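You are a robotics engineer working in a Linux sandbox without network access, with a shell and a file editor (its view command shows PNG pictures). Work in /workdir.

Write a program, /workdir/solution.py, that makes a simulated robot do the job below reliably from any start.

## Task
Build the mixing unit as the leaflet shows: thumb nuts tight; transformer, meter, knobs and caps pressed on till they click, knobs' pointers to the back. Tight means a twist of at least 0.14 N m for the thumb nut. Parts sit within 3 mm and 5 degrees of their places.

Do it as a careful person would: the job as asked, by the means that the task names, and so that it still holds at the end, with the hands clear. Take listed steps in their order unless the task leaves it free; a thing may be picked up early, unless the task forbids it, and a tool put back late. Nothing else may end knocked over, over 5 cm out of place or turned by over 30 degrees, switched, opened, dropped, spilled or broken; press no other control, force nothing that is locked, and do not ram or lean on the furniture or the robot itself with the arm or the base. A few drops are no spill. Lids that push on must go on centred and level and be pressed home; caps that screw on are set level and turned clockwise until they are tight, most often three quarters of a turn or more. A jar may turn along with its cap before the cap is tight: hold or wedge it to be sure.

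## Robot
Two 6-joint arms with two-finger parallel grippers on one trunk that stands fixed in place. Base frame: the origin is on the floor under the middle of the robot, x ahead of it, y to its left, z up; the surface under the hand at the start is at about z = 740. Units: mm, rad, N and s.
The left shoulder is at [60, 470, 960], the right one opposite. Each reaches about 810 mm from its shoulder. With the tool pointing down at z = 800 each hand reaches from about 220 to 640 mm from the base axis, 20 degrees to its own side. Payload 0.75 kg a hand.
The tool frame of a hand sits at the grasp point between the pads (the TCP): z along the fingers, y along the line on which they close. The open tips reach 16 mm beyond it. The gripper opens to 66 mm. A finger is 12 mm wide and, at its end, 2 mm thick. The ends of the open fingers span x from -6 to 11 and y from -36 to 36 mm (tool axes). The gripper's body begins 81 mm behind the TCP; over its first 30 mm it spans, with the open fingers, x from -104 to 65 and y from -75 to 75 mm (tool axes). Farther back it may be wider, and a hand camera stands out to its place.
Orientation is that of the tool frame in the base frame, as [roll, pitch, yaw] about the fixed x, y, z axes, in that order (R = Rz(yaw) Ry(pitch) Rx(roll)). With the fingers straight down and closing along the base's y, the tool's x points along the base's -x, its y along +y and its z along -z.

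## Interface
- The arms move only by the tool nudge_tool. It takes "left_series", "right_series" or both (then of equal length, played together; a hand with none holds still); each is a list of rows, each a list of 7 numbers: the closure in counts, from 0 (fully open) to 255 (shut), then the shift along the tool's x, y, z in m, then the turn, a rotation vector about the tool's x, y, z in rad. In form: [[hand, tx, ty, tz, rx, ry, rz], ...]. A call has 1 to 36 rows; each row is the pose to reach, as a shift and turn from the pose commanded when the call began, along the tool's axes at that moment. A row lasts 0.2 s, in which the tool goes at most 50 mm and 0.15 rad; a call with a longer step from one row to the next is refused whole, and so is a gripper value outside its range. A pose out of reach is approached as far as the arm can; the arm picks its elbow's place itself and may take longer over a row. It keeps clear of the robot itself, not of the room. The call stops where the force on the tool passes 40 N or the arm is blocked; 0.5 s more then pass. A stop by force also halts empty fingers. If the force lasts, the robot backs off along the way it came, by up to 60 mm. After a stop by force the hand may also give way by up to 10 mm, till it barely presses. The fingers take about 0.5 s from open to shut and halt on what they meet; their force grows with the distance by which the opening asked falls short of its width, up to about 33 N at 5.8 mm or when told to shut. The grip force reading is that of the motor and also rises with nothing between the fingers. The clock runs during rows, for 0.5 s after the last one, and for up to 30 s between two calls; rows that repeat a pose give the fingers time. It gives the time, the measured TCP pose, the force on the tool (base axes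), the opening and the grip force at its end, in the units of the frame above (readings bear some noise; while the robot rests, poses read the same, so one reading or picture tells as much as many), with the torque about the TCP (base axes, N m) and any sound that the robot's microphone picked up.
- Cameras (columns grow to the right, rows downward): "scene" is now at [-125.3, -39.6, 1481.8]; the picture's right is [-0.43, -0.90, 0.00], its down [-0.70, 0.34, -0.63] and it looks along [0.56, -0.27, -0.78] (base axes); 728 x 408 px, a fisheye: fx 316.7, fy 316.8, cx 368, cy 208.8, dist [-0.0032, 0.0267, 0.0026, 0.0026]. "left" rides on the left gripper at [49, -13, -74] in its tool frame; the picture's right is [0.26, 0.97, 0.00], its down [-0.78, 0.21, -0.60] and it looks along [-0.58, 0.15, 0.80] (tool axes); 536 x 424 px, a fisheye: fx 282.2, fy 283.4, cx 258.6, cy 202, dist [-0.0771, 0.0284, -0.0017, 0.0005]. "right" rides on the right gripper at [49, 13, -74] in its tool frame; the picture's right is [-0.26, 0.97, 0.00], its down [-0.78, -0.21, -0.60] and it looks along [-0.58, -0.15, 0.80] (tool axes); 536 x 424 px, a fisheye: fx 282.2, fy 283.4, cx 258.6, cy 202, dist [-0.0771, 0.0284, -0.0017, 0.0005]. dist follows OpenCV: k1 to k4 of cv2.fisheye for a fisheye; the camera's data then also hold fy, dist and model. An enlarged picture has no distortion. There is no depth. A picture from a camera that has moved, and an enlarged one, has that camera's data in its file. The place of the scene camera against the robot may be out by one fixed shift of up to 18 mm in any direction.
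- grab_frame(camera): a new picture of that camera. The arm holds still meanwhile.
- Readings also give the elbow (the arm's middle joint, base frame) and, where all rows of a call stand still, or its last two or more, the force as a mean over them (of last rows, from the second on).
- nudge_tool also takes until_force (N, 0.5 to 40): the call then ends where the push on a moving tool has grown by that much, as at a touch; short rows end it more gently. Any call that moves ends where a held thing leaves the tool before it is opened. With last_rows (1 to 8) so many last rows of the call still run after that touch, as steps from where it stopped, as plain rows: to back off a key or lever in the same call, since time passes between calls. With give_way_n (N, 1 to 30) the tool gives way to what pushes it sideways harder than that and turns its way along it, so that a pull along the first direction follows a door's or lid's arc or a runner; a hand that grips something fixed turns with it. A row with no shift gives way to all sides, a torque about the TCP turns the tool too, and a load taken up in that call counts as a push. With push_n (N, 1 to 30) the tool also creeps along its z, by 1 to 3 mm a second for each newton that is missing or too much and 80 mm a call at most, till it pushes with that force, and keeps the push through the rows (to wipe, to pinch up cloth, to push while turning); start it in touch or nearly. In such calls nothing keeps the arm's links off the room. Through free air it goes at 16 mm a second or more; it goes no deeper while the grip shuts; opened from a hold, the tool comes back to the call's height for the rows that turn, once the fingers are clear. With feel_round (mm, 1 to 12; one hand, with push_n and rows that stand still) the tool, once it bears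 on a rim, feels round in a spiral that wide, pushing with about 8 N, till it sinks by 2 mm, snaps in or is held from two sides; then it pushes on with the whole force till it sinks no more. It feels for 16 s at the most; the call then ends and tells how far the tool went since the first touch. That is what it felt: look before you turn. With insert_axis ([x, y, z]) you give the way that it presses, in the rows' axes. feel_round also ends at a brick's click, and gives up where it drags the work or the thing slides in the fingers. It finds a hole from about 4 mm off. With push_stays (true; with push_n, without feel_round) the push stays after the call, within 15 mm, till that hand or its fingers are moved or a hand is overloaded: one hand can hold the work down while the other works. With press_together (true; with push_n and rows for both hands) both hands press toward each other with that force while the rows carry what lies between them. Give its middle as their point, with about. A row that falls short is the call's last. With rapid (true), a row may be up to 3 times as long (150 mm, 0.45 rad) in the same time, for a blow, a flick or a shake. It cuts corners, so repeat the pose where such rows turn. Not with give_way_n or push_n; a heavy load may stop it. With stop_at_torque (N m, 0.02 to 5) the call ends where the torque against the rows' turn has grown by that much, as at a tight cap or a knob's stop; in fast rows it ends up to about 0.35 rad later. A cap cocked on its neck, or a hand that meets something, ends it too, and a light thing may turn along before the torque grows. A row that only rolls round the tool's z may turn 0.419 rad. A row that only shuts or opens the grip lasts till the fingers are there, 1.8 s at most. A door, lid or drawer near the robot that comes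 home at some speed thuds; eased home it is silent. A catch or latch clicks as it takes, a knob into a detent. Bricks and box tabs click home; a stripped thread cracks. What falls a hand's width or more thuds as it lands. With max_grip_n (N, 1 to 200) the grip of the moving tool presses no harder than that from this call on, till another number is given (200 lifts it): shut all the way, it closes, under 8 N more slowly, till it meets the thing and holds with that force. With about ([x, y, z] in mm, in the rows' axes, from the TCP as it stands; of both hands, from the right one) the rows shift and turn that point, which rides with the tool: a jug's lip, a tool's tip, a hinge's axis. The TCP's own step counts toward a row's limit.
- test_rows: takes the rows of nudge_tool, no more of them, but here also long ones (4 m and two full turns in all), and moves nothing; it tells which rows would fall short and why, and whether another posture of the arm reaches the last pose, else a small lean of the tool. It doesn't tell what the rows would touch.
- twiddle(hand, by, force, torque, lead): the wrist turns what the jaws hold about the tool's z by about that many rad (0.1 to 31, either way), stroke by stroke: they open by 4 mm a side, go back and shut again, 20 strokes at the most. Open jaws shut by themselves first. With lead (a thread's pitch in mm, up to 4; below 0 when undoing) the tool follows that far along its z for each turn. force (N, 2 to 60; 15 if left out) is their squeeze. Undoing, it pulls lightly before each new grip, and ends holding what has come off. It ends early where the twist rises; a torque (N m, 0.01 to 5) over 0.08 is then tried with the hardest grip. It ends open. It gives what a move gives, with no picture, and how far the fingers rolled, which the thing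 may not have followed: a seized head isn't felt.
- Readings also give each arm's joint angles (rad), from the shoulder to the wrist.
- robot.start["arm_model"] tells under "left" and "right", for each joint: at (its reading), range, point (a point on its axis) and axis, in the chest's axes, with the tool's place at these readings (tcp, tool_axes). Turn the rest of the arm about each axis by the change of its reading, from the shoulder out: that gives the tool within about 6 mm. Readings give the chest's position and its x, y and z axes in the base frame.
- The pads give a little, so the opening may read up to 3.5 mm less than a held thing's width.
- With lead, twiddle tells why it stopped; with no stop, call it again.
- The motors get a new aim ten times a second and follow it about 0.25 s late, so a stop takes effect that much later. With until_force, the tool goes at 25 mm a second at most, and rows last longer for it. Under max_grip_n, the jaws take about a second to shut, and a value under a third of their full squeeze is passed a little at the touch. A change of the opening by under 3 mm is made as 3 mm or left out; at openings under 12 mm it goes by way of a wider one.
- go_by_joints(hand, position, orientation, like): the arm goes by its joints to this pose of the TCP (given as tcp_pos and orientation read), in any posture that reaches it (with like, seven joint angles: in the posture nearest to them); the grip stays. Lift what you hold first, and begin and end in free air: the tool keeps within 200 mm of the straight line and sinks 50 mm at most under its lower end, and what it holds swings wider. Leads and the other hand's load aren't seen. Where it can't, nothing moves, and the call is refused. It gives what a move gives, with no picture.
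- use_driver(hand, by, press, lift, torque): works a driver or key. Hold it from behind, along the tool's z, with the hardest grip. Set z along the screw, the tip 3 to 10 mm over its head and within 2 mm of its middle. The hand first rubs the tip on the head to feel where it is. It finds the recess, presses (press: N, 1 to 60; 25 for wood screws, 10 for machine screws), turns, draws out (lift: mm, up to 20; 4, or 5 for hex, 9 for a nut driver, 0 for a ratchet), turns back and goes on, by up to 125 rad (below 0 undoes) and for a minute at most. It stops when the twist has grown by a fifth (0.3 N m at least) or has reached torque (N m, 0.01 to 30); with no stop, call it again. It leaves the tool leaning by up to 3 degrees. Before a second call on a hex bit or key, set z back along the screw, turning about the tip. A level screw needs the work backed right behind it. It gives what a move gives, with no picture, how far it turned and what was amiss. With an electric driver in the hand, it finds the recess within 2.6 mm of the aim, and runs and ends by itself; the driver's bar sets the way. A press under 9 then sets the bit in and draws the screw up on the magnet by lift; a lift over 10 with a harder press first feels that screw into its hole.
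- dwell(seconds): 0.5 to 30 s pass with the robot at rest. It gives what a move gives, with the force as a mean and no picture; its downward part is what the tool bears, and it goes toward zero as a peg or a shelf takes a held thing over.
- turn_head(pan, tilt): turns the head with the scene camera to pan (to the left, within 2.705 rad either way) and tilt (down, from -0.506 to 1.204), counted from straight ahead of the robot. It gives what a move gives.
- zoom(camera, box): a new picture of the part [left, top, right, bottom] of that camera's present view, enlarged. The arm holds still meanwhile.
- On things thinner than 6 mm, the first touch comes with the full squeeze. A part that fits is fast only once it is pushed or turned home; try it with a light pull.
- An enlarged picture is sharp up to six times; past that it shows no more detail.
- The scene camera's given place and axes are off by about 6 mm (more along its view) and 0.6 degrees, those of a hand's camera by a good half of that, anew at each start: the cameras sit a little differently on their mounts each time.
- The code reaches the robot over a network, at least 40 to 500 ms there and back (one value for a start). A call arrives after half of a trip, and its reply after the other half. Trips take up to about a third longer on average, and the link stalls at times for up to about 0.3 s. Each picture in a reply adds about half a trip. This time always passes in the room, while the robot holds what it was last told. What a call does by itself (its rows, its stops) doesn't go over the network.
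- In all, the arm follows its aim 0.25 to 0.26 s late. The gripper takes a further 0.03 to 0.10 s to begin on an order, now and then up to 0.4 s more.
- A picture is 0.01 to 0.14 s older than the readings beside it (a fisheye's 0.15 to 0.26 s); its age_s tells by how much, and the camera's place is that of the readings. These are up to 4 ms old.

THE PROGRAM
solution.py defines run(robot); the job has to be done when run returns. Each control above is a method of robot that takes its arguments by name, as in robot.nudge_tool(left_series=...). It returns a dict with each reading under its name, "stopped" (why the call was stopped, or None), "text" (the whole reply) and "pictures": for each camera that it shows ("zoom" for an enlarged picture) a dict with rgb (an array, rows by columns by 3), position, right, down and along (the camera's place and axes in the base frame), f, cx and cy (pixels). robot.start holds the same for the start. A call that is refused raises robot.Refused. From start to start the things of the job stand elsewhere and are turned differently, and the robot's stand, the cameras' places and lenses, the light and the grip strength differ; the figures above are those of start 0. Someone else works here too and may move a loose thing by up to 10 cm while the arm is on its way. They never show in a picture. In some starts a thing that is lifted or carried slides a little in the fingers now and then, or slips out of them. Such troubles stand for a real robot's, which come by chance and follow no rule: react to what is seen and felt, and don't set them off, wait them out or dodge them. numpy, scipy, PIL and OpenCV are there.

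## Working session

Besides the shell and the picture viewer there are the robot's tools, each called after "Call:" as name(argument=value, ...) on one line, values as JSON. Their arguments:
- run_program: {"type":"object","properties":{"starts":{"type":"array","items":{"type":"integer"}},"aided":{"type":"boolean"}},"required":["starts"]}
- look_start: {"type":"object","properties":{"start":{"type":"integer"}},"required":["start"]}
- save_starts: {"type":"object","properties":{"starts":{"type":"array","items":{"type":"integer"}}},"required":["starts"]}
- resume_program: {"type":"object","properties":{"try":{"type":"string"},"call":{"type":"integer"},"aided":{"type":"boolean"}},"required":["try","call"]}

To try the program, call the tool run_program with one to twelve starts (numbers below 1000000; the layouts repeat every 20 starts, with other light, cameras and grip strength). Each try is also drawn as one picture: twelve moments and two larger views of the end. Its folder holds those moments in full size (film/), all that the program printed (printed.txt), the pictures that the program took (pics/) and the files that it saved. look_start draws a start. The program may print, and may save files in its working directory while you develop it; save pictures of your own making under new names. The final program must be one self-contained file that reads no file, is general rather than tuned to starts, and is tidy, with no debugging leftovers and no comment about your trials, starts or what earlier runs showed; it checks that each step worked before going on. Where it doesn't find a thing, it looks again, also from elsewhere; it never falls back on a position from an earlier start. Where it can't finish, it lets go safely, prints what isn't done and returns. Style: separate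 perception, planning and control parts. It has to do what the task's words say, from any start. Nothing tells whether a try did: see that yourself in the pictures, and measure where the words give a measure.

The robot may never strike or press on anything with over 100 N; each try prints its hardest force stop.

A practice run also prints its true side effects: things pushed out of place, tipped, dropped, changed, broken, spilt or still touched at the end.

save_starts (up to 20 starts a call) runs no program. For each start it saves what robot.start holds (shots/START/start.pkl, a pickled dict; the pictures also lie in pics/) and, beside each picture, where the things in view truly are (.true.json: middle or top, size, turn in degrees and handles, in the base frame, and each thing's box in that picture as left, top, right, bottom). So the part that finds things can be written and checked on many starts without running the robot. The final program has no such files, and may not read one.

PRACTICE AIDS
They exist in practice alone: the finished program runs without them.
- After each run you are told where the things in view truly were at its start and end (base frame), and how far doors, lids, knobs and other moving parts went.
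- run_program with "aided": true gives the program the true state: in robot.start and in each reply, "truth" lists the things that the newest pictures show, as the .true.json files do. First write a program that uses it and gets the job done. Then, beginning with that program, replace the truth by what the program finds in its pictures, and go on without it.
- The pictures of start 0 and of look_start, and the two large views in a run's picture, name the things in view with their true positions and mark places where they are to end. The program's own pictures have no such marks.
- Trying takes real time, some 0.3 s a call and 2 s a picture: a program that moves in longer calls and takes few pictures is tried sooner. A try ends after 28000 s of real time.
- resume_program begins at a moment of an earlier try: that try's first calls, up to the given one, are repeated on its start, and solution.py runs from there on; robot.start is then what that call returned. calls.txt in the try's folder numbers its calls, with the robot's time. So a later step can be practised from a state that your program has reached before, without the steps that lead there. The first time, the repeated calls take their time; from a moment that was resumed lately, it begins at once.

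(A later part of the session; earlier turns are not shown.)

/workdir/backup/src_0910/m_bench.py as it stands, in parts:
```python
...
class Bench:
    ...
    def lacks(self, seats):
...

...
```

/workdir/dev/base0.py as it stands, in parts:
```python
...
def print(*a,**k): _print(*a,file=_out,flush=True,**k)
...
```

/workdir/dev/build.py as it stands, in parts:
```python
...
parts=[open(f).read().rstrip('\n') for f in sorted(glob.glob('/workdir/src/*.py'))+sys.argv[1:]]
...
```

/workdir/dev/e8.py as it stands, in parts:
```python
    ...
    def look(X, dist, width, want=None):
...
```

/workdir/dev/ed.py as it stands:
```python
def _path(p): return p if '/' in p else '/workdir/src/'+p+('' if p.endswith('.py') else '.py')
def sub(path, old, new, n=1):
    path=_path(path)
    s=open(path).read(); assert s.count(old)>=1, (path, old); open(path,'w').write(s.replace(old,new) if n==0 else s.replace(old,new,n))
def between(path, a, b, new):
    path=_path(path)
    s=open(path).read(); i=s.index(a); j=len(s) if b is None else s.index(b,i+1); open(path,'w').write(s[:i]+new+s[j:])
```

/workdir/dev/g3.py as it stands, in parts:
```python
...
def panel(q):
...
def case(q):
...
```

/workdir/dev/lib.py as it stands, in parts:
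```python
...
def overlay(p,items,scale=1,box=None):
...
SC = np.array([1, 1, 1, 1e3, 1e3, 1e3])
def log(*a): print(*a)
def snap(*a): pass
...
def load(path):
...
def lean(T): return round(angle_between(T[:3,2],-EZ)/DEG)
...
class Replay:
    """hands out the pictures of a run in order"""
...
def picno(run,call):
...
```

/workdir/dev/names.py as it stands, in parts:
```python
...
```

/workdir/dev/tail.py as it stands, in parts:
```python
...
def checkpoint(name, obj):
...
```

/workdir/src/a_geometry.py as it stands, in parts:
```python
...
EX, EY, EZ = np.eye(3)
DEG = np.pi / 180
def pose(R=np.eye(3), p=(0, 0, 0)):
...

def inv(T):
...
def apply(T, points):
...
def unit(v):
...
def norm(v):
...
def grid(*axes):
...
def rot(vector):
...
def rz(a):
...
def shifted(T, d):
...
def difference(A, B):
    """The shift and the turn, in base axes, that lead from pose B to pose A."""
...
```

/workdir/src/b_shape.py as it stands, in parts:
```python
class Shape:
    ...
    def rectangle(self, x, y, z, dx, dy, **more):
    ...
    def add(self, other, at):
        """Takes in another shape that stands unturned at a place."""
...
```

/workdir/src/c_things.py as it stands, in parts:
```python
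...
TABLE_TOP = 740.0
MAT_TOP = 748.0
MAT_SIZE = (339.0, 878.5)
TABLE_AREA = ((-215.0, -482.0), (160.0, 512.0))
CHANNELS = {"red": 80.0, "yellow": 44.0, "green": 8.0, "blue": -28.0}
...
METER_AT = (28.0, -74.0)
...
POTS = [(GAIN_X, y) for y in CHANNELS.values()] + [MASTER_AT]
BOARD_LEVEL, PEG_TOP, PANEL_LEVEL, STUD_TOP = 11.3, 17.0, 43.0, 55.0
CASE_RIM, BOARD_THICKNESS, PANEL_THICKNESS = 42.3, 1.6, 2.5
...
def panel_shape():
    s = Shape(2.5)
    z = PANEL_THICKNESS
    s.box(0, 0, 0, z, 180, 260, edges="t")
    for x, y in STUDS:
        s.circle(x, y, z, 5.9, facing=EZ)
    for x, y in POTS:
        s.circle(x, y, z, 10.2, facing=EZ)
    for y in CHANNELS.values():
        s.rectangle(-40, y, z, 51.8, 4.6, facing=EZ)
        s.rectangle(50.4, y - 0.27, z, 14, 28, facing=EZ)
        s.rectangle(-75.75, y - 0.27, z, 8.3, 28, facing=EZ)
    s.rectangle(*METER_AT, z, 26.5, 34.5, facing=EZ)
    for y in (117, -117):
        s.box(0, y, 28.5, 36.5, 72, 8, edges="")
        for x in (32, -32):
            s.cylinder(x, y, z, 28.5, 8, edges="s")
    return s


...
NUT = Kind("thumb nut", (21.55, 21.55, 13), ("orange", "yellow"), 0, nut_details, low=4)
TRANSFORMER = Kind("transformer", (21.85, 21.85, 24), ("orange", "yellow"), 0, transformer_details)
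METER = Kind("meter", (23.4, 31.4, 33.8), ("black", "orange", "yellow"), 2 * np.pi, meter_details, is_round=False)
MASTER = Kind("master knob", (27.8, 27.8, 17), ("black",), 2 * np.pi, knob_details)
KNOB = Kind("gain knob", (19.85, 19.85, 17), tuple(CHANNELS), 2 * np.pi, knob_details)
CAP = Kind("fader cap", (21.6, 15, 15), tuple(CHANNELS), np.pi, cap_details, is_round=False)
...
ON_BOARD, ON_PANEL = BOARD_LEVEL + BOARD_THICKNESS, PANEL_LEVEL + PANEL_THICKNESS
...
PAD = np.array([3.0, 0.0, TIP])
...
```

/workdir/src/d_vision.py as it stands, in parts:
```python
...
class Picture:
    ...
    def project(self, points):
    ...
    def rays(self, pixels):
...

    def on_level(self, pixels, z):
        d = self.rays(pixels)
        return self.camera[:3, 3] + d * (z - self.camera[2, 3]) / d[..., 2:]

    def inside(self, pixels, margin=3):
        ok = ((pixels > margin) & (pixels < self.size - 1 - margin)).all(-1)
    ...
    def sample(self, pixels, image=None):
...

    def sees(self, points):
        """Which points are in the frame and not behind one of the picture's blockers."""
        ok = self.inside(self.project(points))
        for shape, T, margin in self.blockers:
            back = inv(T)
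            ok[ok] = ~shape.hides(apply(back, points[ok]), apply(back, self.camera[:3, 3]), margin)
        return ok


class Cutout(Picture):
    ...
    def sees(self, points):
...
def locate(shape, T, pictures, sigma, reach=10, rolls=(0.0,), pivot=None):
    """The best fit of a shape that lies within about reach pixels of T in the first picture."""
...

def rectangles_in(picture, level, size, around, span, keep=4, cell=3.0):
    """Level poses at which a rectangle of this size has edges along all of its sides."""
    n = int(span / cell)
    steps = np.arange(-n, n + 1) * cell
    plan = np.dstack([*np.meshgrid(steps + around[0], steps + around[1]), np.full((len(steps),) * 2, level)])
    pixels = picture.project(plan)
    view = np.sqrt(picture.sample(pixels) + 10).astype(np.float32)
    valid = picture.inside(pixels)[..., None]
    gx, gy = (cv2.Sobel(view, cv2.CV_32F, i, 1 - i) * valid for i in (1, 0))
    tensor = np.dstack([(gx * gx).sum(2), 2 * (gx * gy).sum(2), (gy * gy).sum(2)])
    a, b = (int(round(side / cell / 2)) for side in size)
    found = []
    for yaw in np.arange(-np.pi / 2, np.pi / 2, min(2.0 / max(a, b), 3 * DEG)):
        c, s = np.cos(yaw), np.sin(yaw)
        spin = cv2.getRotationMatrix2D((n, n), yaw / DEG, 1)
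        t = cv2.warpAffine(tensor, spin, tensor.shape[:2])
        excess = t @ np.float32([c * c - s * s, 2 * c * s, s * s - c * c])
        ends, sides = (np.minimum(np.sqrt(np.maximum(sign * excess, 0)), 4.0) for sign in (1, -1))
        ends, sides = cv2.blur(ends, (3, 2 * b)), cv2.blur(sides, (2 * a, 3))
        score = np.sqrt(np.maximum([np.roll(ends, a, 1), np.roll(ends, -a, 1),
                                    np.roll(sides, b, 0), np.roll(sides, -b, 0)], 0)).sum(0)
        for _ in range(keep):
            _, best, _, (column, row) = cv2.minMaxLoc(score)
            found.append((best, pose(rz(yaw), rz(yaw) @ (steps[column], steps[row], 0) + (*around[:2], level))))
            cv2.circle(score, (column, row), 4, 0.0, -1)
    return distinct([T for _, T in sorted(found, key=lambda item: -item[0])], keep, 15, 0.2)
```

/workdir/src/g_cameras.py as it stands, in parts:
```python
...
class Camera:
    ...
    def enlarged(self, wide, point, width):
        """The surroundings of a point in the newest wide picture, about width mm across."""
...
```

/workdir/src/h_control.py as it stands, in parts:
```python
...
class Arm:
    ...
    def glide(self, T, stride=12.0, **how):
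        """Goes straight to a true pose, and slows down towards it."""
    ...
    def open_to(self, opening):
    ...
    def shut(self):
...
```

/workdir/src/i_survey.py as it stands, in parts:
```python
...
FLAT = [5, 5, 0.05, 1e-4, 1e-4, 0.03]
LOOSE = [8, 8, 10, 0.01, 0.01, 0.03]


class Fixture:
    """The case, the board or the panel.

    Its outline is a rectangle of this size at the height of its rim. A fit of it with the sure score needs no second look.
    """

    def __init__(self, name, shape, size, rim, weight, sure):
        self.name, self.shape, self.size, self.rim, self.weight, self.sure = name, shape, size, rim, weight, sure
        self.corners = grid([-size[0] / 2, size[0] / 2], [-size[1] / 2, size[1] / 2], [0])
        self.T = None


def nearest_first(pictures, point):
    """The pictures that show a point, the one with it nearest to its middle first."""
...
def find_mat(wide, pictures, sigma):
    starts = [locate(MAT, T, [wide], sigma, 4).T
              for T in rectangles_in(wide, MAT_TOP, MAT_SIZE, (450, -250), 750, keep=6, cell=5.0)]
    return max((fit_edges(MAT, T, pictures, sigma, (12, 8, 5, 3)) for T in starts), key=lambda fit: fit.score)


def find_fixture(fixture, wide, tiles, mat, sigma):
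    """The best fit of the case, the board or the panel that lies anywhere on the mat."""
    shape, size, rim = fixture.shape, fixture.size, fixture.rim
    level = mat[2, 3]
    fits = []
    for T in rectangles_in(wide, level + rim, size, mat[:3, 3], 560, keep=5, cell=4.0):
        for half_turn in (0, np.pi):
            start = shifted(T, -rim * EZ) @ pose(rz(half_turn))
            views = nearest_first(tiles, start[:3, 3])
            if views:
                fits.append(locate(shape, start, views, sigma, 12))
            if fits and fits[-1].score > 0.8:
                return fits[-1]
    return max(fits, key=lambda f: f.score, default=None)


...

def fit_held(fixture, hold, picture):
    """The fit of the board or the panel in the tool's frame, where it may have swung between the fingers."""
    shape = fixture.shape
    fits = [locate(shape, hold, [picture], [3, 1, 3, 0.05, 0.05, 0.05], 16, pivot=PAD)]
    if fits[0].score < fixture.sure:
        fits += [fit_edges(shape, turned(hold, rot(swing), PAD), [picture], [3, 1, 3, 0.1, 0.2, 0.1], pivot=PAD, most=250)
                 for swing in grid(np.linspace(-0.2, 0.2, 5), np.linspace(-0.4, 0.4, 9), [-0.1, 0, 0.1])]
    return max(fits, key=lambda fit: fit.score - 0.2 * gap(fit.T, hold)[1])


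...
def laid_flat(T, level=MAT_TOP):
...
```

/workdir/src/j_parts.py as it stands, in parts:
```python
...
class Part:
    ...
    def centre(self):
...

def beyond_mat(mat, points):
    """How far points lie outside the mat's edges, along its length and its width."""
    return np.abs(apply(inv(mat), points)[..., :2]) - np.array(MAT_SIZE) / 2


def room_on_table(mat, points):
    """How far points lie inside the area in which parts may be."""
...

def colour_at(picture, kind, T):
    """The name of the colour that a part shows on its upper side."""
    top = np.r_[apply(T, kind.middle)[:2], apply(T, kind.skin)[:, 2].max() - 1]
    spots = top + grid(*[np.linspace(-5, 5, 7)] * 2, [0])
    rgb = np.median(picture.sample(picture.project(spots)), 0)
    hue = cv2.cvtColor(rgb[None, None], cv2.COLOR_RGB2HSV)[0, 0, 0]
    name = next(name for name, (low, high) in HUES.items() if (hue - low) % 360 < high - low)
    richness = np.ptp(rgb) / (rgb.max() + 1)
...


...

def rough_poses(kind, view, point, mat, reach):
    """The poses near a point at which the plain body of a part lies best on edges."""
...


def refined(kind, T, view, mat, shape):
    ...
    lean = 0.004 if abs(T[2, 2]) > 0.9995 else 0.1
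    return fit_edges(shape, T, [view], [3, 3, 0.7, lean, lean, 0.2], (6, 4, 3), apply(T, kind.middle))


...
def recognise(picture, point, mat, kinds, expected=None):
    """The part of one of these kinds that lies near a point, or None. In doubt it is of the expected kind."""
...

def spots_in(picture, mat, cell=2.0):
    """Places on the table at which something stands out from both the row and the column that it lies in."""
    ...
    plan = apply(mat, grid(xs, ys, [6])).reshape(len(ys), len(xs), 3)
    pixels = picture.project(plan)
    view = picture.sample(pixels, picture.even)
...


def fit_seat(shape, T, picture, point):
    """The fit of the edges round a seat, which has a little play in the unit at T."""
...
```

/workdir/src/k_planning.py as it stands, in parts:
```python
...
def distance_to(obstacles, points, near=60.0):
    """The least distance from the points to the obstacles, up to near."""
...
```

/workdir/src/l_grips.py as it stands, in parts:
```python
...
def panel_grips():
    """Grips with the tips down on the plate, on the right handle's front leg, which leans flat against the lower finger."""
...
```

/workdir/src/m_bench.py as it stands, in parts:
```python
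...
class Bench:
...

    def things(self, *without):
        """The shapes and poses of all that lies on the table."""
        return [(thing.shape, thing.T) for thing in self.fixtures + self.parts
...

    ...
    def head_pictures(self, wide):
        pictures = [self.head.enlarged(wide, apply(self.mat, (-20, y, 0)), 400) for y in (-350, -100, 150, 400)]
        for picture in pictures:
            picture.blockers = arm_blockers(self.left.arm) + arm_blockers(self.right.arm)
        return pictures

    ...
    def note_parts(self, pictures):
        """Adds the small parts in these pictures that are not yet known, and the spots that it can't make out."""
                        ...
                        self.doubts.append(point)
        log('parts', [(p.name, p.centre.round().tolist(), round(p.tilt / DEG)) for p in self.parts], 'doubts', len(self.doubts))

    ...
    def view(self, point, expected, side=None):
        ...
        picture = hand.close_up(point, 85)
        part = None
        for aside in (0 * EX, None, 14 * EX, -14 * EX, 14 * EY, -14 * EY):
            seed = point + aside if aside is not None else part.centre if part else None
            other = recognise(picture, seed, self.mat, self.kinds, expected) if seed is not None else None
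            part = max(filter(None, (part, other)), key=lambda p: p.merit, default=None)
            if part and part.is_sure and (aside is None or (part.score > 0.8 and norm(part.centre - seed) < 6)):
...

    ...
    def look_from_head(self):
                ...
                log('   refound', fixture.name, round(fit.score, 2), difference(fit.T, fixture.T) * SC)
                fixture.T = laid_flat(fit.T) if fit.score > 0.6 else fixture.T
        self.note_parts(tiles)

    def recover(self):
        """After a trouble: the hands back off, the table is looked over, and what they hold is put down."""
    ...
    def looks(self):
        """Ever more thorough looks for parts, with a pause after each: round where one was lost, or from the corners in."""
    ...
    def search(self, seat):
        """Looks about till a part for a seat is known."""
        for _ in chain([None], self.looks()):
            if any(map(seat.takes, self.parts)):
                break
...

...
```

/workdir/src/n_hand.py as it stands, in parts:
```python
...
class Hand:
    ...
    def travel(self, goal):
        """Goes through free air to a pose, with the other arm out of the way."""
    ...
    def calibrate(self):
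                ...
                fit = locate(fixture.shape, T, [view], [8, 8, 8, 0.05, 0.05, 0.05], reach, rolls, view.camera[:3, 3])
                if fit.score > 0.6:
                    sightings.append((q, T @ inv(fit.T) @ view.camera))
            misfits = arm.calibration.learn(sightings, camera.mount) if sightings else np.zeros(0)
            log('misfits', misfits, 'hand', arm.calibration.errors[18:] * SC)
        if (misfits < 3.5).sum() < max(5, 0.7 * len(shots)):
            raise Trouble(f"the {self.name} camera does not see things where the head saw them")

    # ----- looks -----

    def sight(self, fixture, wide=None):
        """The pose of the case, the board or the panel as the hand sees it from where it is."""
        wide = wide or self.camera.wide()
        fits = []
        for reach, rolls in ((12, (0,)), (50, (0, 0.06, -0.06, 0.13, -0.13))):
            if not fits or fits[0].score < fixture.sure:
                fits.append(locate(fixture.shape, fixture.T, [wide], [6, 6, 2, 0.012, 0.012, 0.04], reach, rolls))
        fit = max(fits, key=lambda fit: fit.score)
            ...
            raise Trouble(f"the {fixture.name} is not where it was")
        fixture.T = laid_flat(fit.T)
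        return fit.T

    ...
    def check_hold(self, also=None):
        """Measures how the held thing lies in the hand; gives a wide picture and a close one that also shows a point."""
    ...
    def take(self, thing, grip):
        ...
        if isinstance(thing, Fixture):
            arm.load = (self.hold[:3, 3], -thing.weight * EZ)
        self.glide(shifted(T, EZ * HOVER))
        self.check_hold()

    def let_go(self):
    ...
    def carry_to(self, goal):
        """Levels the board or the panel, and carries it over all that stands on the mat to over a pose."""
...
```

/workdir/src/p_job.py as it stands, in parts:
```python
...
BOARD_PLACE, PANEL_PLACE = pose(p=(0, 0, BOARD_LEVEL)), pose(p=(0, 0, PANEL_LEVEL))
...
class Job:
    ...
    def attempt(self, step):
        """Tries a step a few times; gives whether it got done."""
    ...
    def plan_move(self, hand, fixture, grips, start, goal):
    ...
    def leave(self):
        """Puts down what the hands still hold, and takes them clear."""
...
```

```bash
cd /workdir && cat > /tmp/edit8.py <<'E'
exec(open('/workdir/dev/ed.py').read())
# ---- vision
between('d_vision','    def on_level(','    def sees','') if False else None
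s=open('/workdir/src/d_vision.py').read()
s=s.replace('''    def on_level(self, pixels, z):
        d = self.rays(pixels)
        return self.camera[:3, 3] + d * (z - self.camera[2, 3]) / d[..., 2:]

''','')
open('/workdir/src/d_vision.py','w').write(s)
between('d_vision','def rectangles_in(','    pixels = picture.project(plan)','''def rectangles_in(picture, plane, size, span, keep=4, cell=3.0):
    """Poses in the plane of a given pose at which a rectangle of this size has edges along all of its sides."""
    n = int(span / cell)
    steps = np.arange(-n, n + 1) * cell
    plan = apply(plane, grid(steps, steps, [0])).reshape(len(steps), len(steps), 3)
''')
sub('d_vision','pose(rz(yaw), rz(yaw) @ (steps[column], steps[row], 0) + (*around[:2], level))','plane @ pose(rz(yaw), rz(yaw) @ (steps[column], steps[row], 0))')
# ---- things
sub('c_things','''    for y in CHANNELS.values():
        s.rectangle(-40, y, z, 51.8, 4.6, facing=EZ)
        s.rectangle(50.4, y - 0.27, z, 14, 28, facing=EZ)
        s.rectangle(-75.75, y - 0.27, z, 8.3, 28, facing=EZ)
    s.rectangle(*METER_AT, z, 26.5, 34.5, facing=EZ)
''','''    for x, y, length, width in PANEL_PATCHES:
        s.rectangle(x, y, z, length, width, facing=EZ)
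''')
sub('c_things','BOARD_LEVEL, PEG_TOP,','''PANEL_PATCHES = [(*METER_AT, 26.5, 34.5)] + [patch for y in CHANNELS.values() for patch in (
    (-40, y, 51.8, 4.6), (50.4, y - 0.27, 14, 28), (-75.75, y - 0.27, 8.3, 28))]
BOARD_LEVEL, PEG_TOP,''')
# ---- survey
sub('i_survey','rectangles_in(wide, MAT_TOP, MAT_SIZE, (450, -250), 750,','rectangles_in(wide, pose(p=(450, -250, MAT_TOP)), MAT_SIZE, 750,')
sub('i_survey','''    level = mat[2, 3]
''','')
sub('i_survey','rectangles_in(wide, level + rim, size, mat[:3, 3], 560,','rectangles_in(wide, pose(p=mat[:3, 3] + EZ * rim), size, 560,')
sub('i_survey','''A fit of it with the sure score needs no second look.
    """''','''A fit of it with the sure score needs no second look.
    Its home is where it last lay on the mat; if it slips from the hand, it may come to lie askew on the case.
    """''')
sub('i_survey','        self.T = None\n','        self.T = self.home = None\n        self.askew = False\n')
sub('i_survey','LOOSE = [8, 8, 10, 0.01, 0.01, 0.03]\n','LOOSE = [8, 8, 10, 0.01, 0.01, 0.03]\nASKEW = [10, 10, 10, 0.08, 0.08, 0.08]\n')
sub('i_survey','def fit_held(','''def find_askew(fixture, picture, case):
    """The best fit of the board or the panel that lies anyhow on the case, or leans on it."""
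    tilts = [np.eye(3)] + [rot(rz(towards) @ EX * tilt * DEG) for tilt in (8, 16) for towards in np.arange(8) * np.pi / 4]
    fits = []
    for plane in (case @ pose(tilt, EZ * height) for height in (60, 28) for tilt in tilts):
        starts = [T @ pose(rz(half_turn)) for T in rectangles_in(picture, plane, fixture.size, 300, keep=2, cell=4.0)
                  for half_turn in (0, np.pi)]
        fits += [locate(fixture.shape, T, [picture], ASKEW, 12) for T in starts]
        fits += [locate(fixture.shape, plane, [picture], ASKEW, 50, (0, 0.1, -0.1))]
    return locate(fixture.shape, max(fits, key=lambda fit: fit.score).T, [picture], ASKEW, 5)


def fit_held(''')
# ---- parts
between('j_parts','def beyond_mat(','def colour_at','''class Ground:
    """Where loose parts may lie: the mat with its pose T, and the table round it. A part's level is sure within give."""

    area, give = TABLE_AREA, 0.7

    def __init__(self, T):
        self.T = T

    def room(self, points):
        """How far points lie inside the area."""
        local = apply(inv(self.T), points)[..., :2]
        return np.minimum(local - self.area[0], self.area[1] - local).min(-1)

    def beyond_edges(self, points):
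        return np.abs(apply(inv(self.T), points)[..., :2]) - np.array(MAT_SIZE) / 2

    def level(self, points):
        return np.where(self.beyond_edges(points).max(-1) < -2, MAT_TOP, TABLE_TOP)

    def tipping_axes(self, point):
        side = np.sign(apply(inv(self.T), point))
        return [np.cross(EZ, side[i] * self.T[:3, i]) for i, beyond in enumerate(self.beyond_edges(point)) if -6 < beyond < 22]

    def spots_in(self, picture, cell=2.0):
        """Places at which something stands out from both the row and the column that it lies in."""
        xs, ys = np.arange(-270, 230, cell), np.arange(-540, 600, cell)
        plan = apply(self.T, grid(xs, ys, [6])).reshape(len(ys), len(xs), 3)
        pixels = picture.project(plan)
        view = picture.sample(pixels, picture.even)
        usual = (np.median([np.roll(view, 5 * k, axis) for k in range(-5, 6)], 0) for axis in (0, 1))
        oddness = np.minimum(*(np.linalg.norm(view - colour, axis=2) for colour in usual))
        oddness = cv2.GaussianBlur(np.clip(oddness - 12, 0, 50) * picture.inside(pixels), (0, 0), 6 / cell)
        points = peaks_of(oddness, 7, plan)
        return points[(self.room(points) > 0) & picture.sees(points + EZ * 6)]


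class Deck(Ground):
    """The board or the panel in the case, with its slots and labels. A part that has fallen on it may lean any way."""

    area, give = ((-92.0, -132.0), (92.0, 132.0)), 4.0

    def __init__(self, T, size, patches):
        super().__init__(T)
        self.size, self.patches = size, patches

    def level(self, points):
        return self.T[2, 3]

    def tipping_axes(self, point):
        return [rz(towards) @ EX for towards in np.arange(6) * np.pi / 3]

    def spots_in(self, picture, cell=1.5):
        """Places that are much darker than the deck or of another tint, though nothing is known to be there."""
        xs, ys = (np.arange(3 - side / 2, side / 2 - 3, cell) for side in self.size)
        local, eye = grid(xs, ys, [0]), picture.camera[:3, 3]
        plan = apply(self.T, local)
        to_eye = (eye - plan) / (eye - plan)[:, 2:]
        bare = picture.sees(plan + 1.5 * to_eye)
        for x, y, length, width in self.patches:
            bare &= (np.abs(local[:, :2] - (x, y)) > (length / 2 + 1.5, width / 2 + 1.5)).any(1)
        if bare.sum() < 300:
            return []
        view = picture.sample(picture.project(plan))
        light = view.sum(1)
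        tints = view / (light[:, None] + 30)
        odd = (np.linalg.norm(tints - np.median(tints[bare], 0), axis=1) > 0.12) | (light < 0.35 * np.median(light[bare]))
        odd, bare = (cv2.GaussianBlur(np.float32(cells).reshape(len(ys), -1), (0, 0), 5 / cell) for cells in (odd & bare, bare))
        return peaks_of(odd / (bare + 0.2), 0.42, (plan + 8 * to_eye).reshape(len(ys), -1, 3))


def peaks_of(values, least, points):
    """The points of a plan at which its values peak, the highest first."""
    peaks = (values == cv2.dilate(values, np.ones((9, 9)))) & (values > least)
    return points[peaks][np.argsort(-values[peaks])]


def settled(kind, T, eye, ground):
    """The pose, slid along the line of sight, at which a part rests on the ground."""
    ray = unit(eye - apply(T, kind.middle))
    for _ in range(2):
        skin = apply(T, kind.skin)
        T = shifted(T, ray * (ground.level(skin) - skin[:, 2]).max() / ray[2])
    return T


def resting_turns(kind, ground, point):
    """The turns in which a part may rest at a point: level, or slanting from what it leans on."""
    level = [rz(yaw) @ R for R in kind.resting_turns()
             for yaw in np.arange(0, np.pi, 12 * DEG)[:1 if kind.is_round and abs(R[2, 2]) > 0.5 else None]]
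    return level + [rot(axis * slant * DEG) @ R for axis in ground.tipping_axes(point) for slant in (18, 38) for R in level]


''')
between('j_parts','def spots_in(picture, mat','def fit_seat','')
s=open('/workdir/src/j_parts.py').read()
import re
a=s.index('def rough_poses')
s=s[:a]+re.sub(r'\bmat\b','ground',s[a:]).replace('room_on_table(ground, part.centre)','ground.room(part.centre)').replace('[3, 3, 0.7, lean, lean, 0.2]','[3, 3, ground.give, lean, lean, 0.2]')
open('/workdir/src/j_parts.py','w').write(s)
# ---- bench
between('m_bench','    def things(','        """The shapes and poses of all','''    def lacks(self, seat):
        """Whether fewer parts are known for a seat and its likes than are needed."""
        return sum(map(seat.takes, self.parts)) < sum(other.name == seat.name for other in self.open_seats)

    @property
    def decks(self):
        """What forms the top of the unit, if anything does yet."""
        return [Deck(self.case.T @ pose(p=EZ * level), fixture.size, patches)
                for fixture, level, patches in ((self.panel, ON_PANEL, PANEL_PATCHES), (self.board, ON_BOARD, []))
                if fixture not in self.fixtures][:1]

    def things(self, *without):
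''')
between('m_bench','        for picture in pictures:\n            for point in spots_in','        log(\'parts\'','''        table, doubts = Ground(self.mat), []
        for picture in pictures:
            for point in table.spots_in(picture):
                if (nearest_first(pictures, point)[0] is picture and distance_to(fixtures, point[None] - EZ * 6) > 6
                        and distance_to(self.things(), point[None]) > 4):
                    part = recognise(picture, point, table, self.kinds)
                    if part and part.score > 0.65 and distance_to(self.things(), part.centre[None]) > 4:
                        self.parts.append(part)
                    elif table.room(point) > 12:
                        doubts.append(point)
            for deck in self.decks:
                doubts += [point for point in deck.spots_in(picture) if all(norm(point - p.centre) > 14 for p in self.parts)]
        for point in doubts:
            if all(norm(point - other) > 12 for other in self.doubts + self.blanks):
                self.doubts.append(point)
''')
sub('m_bench',"'doubts', len(self.doubts))","'doubts', np.round(self.doubts).tolist())")
sub('m_bench','''        part = None
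        for aside in''','''        part, ground, kinds = None, Ground(self.mat), self.kinds
        for deck in self.decks:
            if deck.room(point) > 0:
                ground, kinds = deck, list(dict.fromkeys(
                    seat.kind for seat in self.open_seats if seat.kind is expected or self.lacks(seat)))
                picture.blockers = picture.blockers + [(self.case.shape, self.case.T, -0.3)]
        for aside in''')
sub('m_bench','''recognise(picture, seed, self.mat, self.kinds, expected) if seed is not None else None
''','''recognise(picture, seed, ground, kinds, expected) if seed is not None else None
            if other and distance_to([(self.case.shape, self.case.T)], other.centre[None]) < -2:
                other = None
''')
between('m_bench','                fixture.T = laid_flat(fit.T) if fit.score > 0.6','        self.note_parts(tiles)\n\n    def recover','''                if fit.score > 0.6:
                    fixture.T, fixture.askew = laid_flat(fit.T), False
                if fixture.home is not None and fit.score < 0.75:
                    picture = self.head.enlarged(wide, self.case.T[:3, 3], 560)
                    other = find_askew(fixture, picture, self.case.T)
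                    log('   askew', fixture.name, round(other.score, 2), difference(other.T, self.case.T) * SC)
                    snap(picture, [(fixture.shape, other.T)], 'askew')
                    if other.score > max(fit.score + 0.08, 0.55):
                        fixture.T, fixture.askew = other.T, True
''')
sub('m_bench','''        """Looks about till a part for a seat is known."""
        for _ in chain([None], self.looks()):
            if any(map(seat.takes, self.parts)):''','''        """Looks about till the parts for a seat and its likes are known."""
        for _ in chain([None], self.looks()):
            if not self.lacks(seat):''')
# ---- hand
sub('n_hand','''        fits = []
        for reach, rolls in ((12''','''        fits, sigma = [], ASKEW if fixture.askew else [6, 6, 2, 0.012, 0.012, 0.04]
        for reach, rolls in ((12''')
sub('n_hand','[wide], [6, 6, 2, 0.012, 0.012, 0.04], reach, rolls))','[wide], sigma, reach, rolls))')
sub('n_hand','fixture.T = laid_flat(fit.T)\n        return fit.T','fixture.T = fit.T if fixture.askew else laid_flat(fit.T)\n        return fit.T')
sub('n_hand','''            arm.load = (self.hold[:3, 3], -thing.weight * EZ)
''','''            arm.load = (self.hold[:3, 3], -thing.weight * EZ)
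            thing.T = thing.home = thing.home if thing.askew else thing.T
            thing.askew = False
''')
E
python3 /tmp/edit8.py && python3 dev/build.py dev/tail.py && python3 dev/names.py && sed -n '/def distance(/,/^$/p' src/b_shape.py && cat > dev/r11.py <<'E'
exec(open('/workdir/dev/lib.py').read())
R='036_start162'
j=load(R+'/s4.ck'); b=j.bench
print([l for l in open(f'/workdir/runs/{R}/calls.txt')][306:313])
b.head.robot=Replay(R,picno(R,308))
wide=b.head.wide(); tiles=b.head_pictures(wide)
pic=nearest_first(tiles,b.case.T[:3,3])[0]; pic.blockers=[]
t=time.time(); f=find_askew(b.panel,pic,b.case.T); print(f.score,difference(f.T,b.case.T)*SC,time.time()-t)
cv2.imwrite('/tmp/r67.png',overlay(pic,[(b.panel.shape,f.T)]))
E
python3 dev/r11.py
```

```text
undefined set()
unused {'truth', 'plain', 'run', 'dump', 'sys', 'GAIN_X', 'resumed', 'traceback', 'io'}
unused methods ['persistent_id', 'persistent_load']
    def distance(self, points):
        """Distance of each point from the boxes and cylinders; it is negative inside them."""
        b, c = self.boxes, self.cylinders
        P = points[:, None]
        beyond_box = np.abs(P - b[:, :3]) - b[:, 3:]
        beyond_cylinder = np.dstack([np.linalg.norm(P[..., :2] - c[:, :2], axis=2) - c[:, 4],
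                                     np.maximum(c[:, 2] - P[..., 2], P[..., 2] - c[:, 3])])
        return np.hstack([np.linalg.norm(np.maximum(d, 0), axis=2) + np.minimum(d.max(2), 0)
                          for d in (beyond_box, beyond_cylinder)]).min(1)

['307 586.8 s nudge_tool\n', '308 587.0 s grab_frame\n', '309 587.5 s zoom\n', '310 587.9 s zoom\n', '311 588.2 s zoom\n', '312 588.6 s zoom\n', '313 623.9 s nudge_tool\n']
0.47576891640092067 [  291.14   -92.56    97.5     19.43  -171.22 -1708.77] 11.937356233596802
```

View /tmp/r67.png

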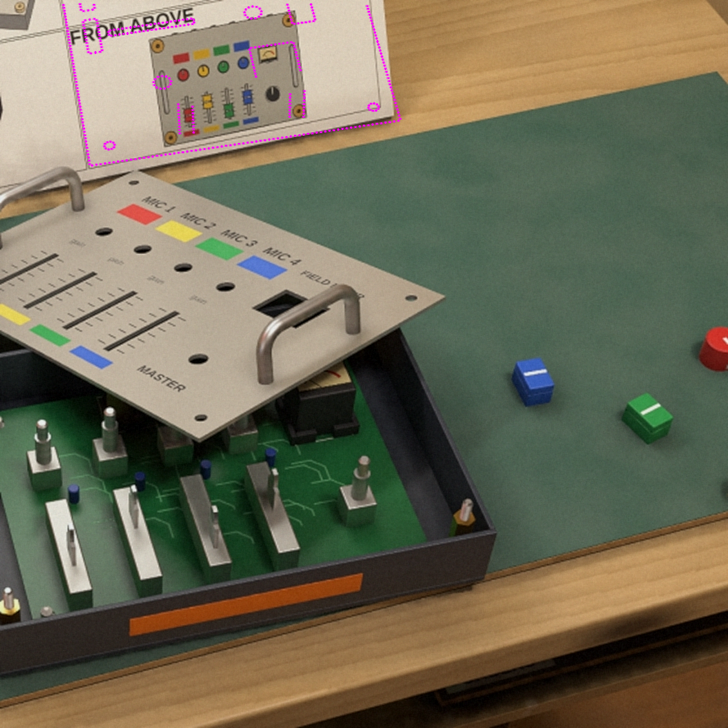

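```bash
cd /workdir && cat > /tmp/edit9.py <<'E'
exec(open('/workdir/dev/ed.py').read())
sub('i_survey','def find_askew(fixture, picture, case):','def find_askew(fixture, wide, picture, case):')
sub('i_survey','rectangles_in(picture, plane, fixture.size, 300, keep=2, cell=4.0)','rectangles_in(wide, plane, fixture.size, 300, keep=3, cell=4.0)')
sub('i_survey','''        fits += [locate(fixture.shape, T, [picture], ASKEW, 12) for T in starts]
        fits += [locate(fixture.shape, plane, [picture], ASKEW, 50, (0, 0.1, -0.1))]
    return locate(fixture.shape, max(fits, key=lambda fit: fit.score).T, [picture], ASKEW, 5)
''','''        fits += [locate(fixture.shape, T, [picture], ASKEW, 12) for T in starts]
        fits += [locate(fixture.shape, plane, [picture], ASKEW, 50, (0, 0.1, -0.1))]
    best = sorted(fits, key=lambda fit: -fit.score * min(fit.count, 300))[:6]
    return max((locate(fixture.shape, fit.T, [picture], ASKEW, 6, (0, 0.03, -0.03)) for fit in best), key=lambda fit: fit.score)
''')
sub('m_bench','find_askew(fixture, picture,','find_askew(fixture, wide, picture,')
E
python3 /tmp/edit9.py; sed -i 's/find_askew(b.panel,pic/find_askew(b.panel,wide,pic/' dev/r11.py; python3 dev/r11.py | tail -1; cp /tmp/r67.png /tmp/r68.png
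```

```text
0.9738575108249399 [  106.94    -4.91    38.21  -190.76   241.94 -1119.55] 12.164860486984253
```

```bash
cd /workdir && cat >> dev/r11.py <<'E'
b.panel.T=f.T
plan=j.plan_move(j.hand,b.panel,panel_grips(),f.T,b.case.T@PANEL_PLACE); print(plan and (plan.cost,lean(f.T@plan.grip.G)))
E
python3 dev/r11.py | tail -1; cat dev/build.py; cat > dev/e19.py <<'E'
# drop tests, chosen by the start number
START = int(os.getcwd().split('start')[-1])
_rng = np.random.default_rng(START)
_dropped = set()
def _drop_parts(kinds):
    real = Hand.enter_part
    def enter_part(self, seat, place):
        if seat.kind in kinds and seat not in _dropped:
            _dropped.add(seat)
            case = self.bench.case
            T = case.T @ place @ inv(self.hold)
            spot = apply(case.T, (_rng.uniform(-70, 50), _rng.uniform(-95, 95), 0))
            T = shifted(T, np.r_[(spot - apply(T, PAD))[:2], MAT_TOP + _rng.uniform(85, 110) - apply(T, PAD)[2]])
            self.travel(T)
            log('DROP', seat.name, (inv(case.T) @ T)[:3, 3])
            self.arm.open_to(40); self.arm.shut()
            self.check_hold()
        real(self, seat, place)
    Hand.enter_part = enter_part
def _drop_fixtures():
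    real = Hand.enter_fixture
    def enter_fixture(self, place, entry, clearance, aside):
        if self.held.name not in _dropped:
            _dropped.add(self.held.name)
            T = shifted(self.bench.case.T @ place, (_rng.uniform(-20, 20), _rng.uniform(-70, 70), 0))
            self.carry_to(T)
            log('DROP', self.held.name)
            self.arm.open_to(40); self.glide(shifted(self.arm.tool, EZ * 30)); self.arm.shut()
            self.check_hold()
        real(self, place, entry, clearance, aside)
    Hand.enter_fixture = enter_fixture
def carry_on(job, first):
    steps = job.steps()
    for k in range(first, len(steps)):
        if MODE == 'A' and k in (7, 8, 9):
            continue
        log('STEP', k, steps[k][0])
        if not job.attempt(steps[k][1]):
            log('FAILED', k)
            checkpoint(f'f{k}', job)
            if k < 6: break
            seat = steps[k][1].args[0]
            job.bench.open_seats.remove(seat)
        checkpoint(f's{k}', job)
        if MODE == 'B' and k == 5: break
    job.leave()
    log('END', k)
MODE = {2: 'A', 3: 'B'}.get(START // 1000)
if MODE:
    TRIES = 4
    carry_out = carry_on
    if MODE == 'A': _drop_parts((NUT, MASTER, KNOB, CAP))
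    else: _drop_parts((METER, TRANSFORMER)); _drop_fixtures()
E
python3 dev/build.py dev/tail.py dev/e19.py && python3 dev/names.py; cp -r src backup/src_1200
```

```text
(np.float64(0.2910859554500996), 11)
"""build.py [dev tail files...] : concatenates src/*.py (+ tails) into solution.py"""
import glob,sys
parts=[open(f).read().rstrip('\n') for f in sorted(glob.glob('/workdir/src/*.py'))+sys.argv[1:]]
open('/workdir/solution.py','w').write('\n\n\n'.join(parts)+'\n')
undefined set()
unused {'run', 'io', 'sys', 'plain', 'traceback', 'GAIN_X', 'dump', 'resumed', 'truth'}
unused methods ['persistent_id', 'persistent_load']
```

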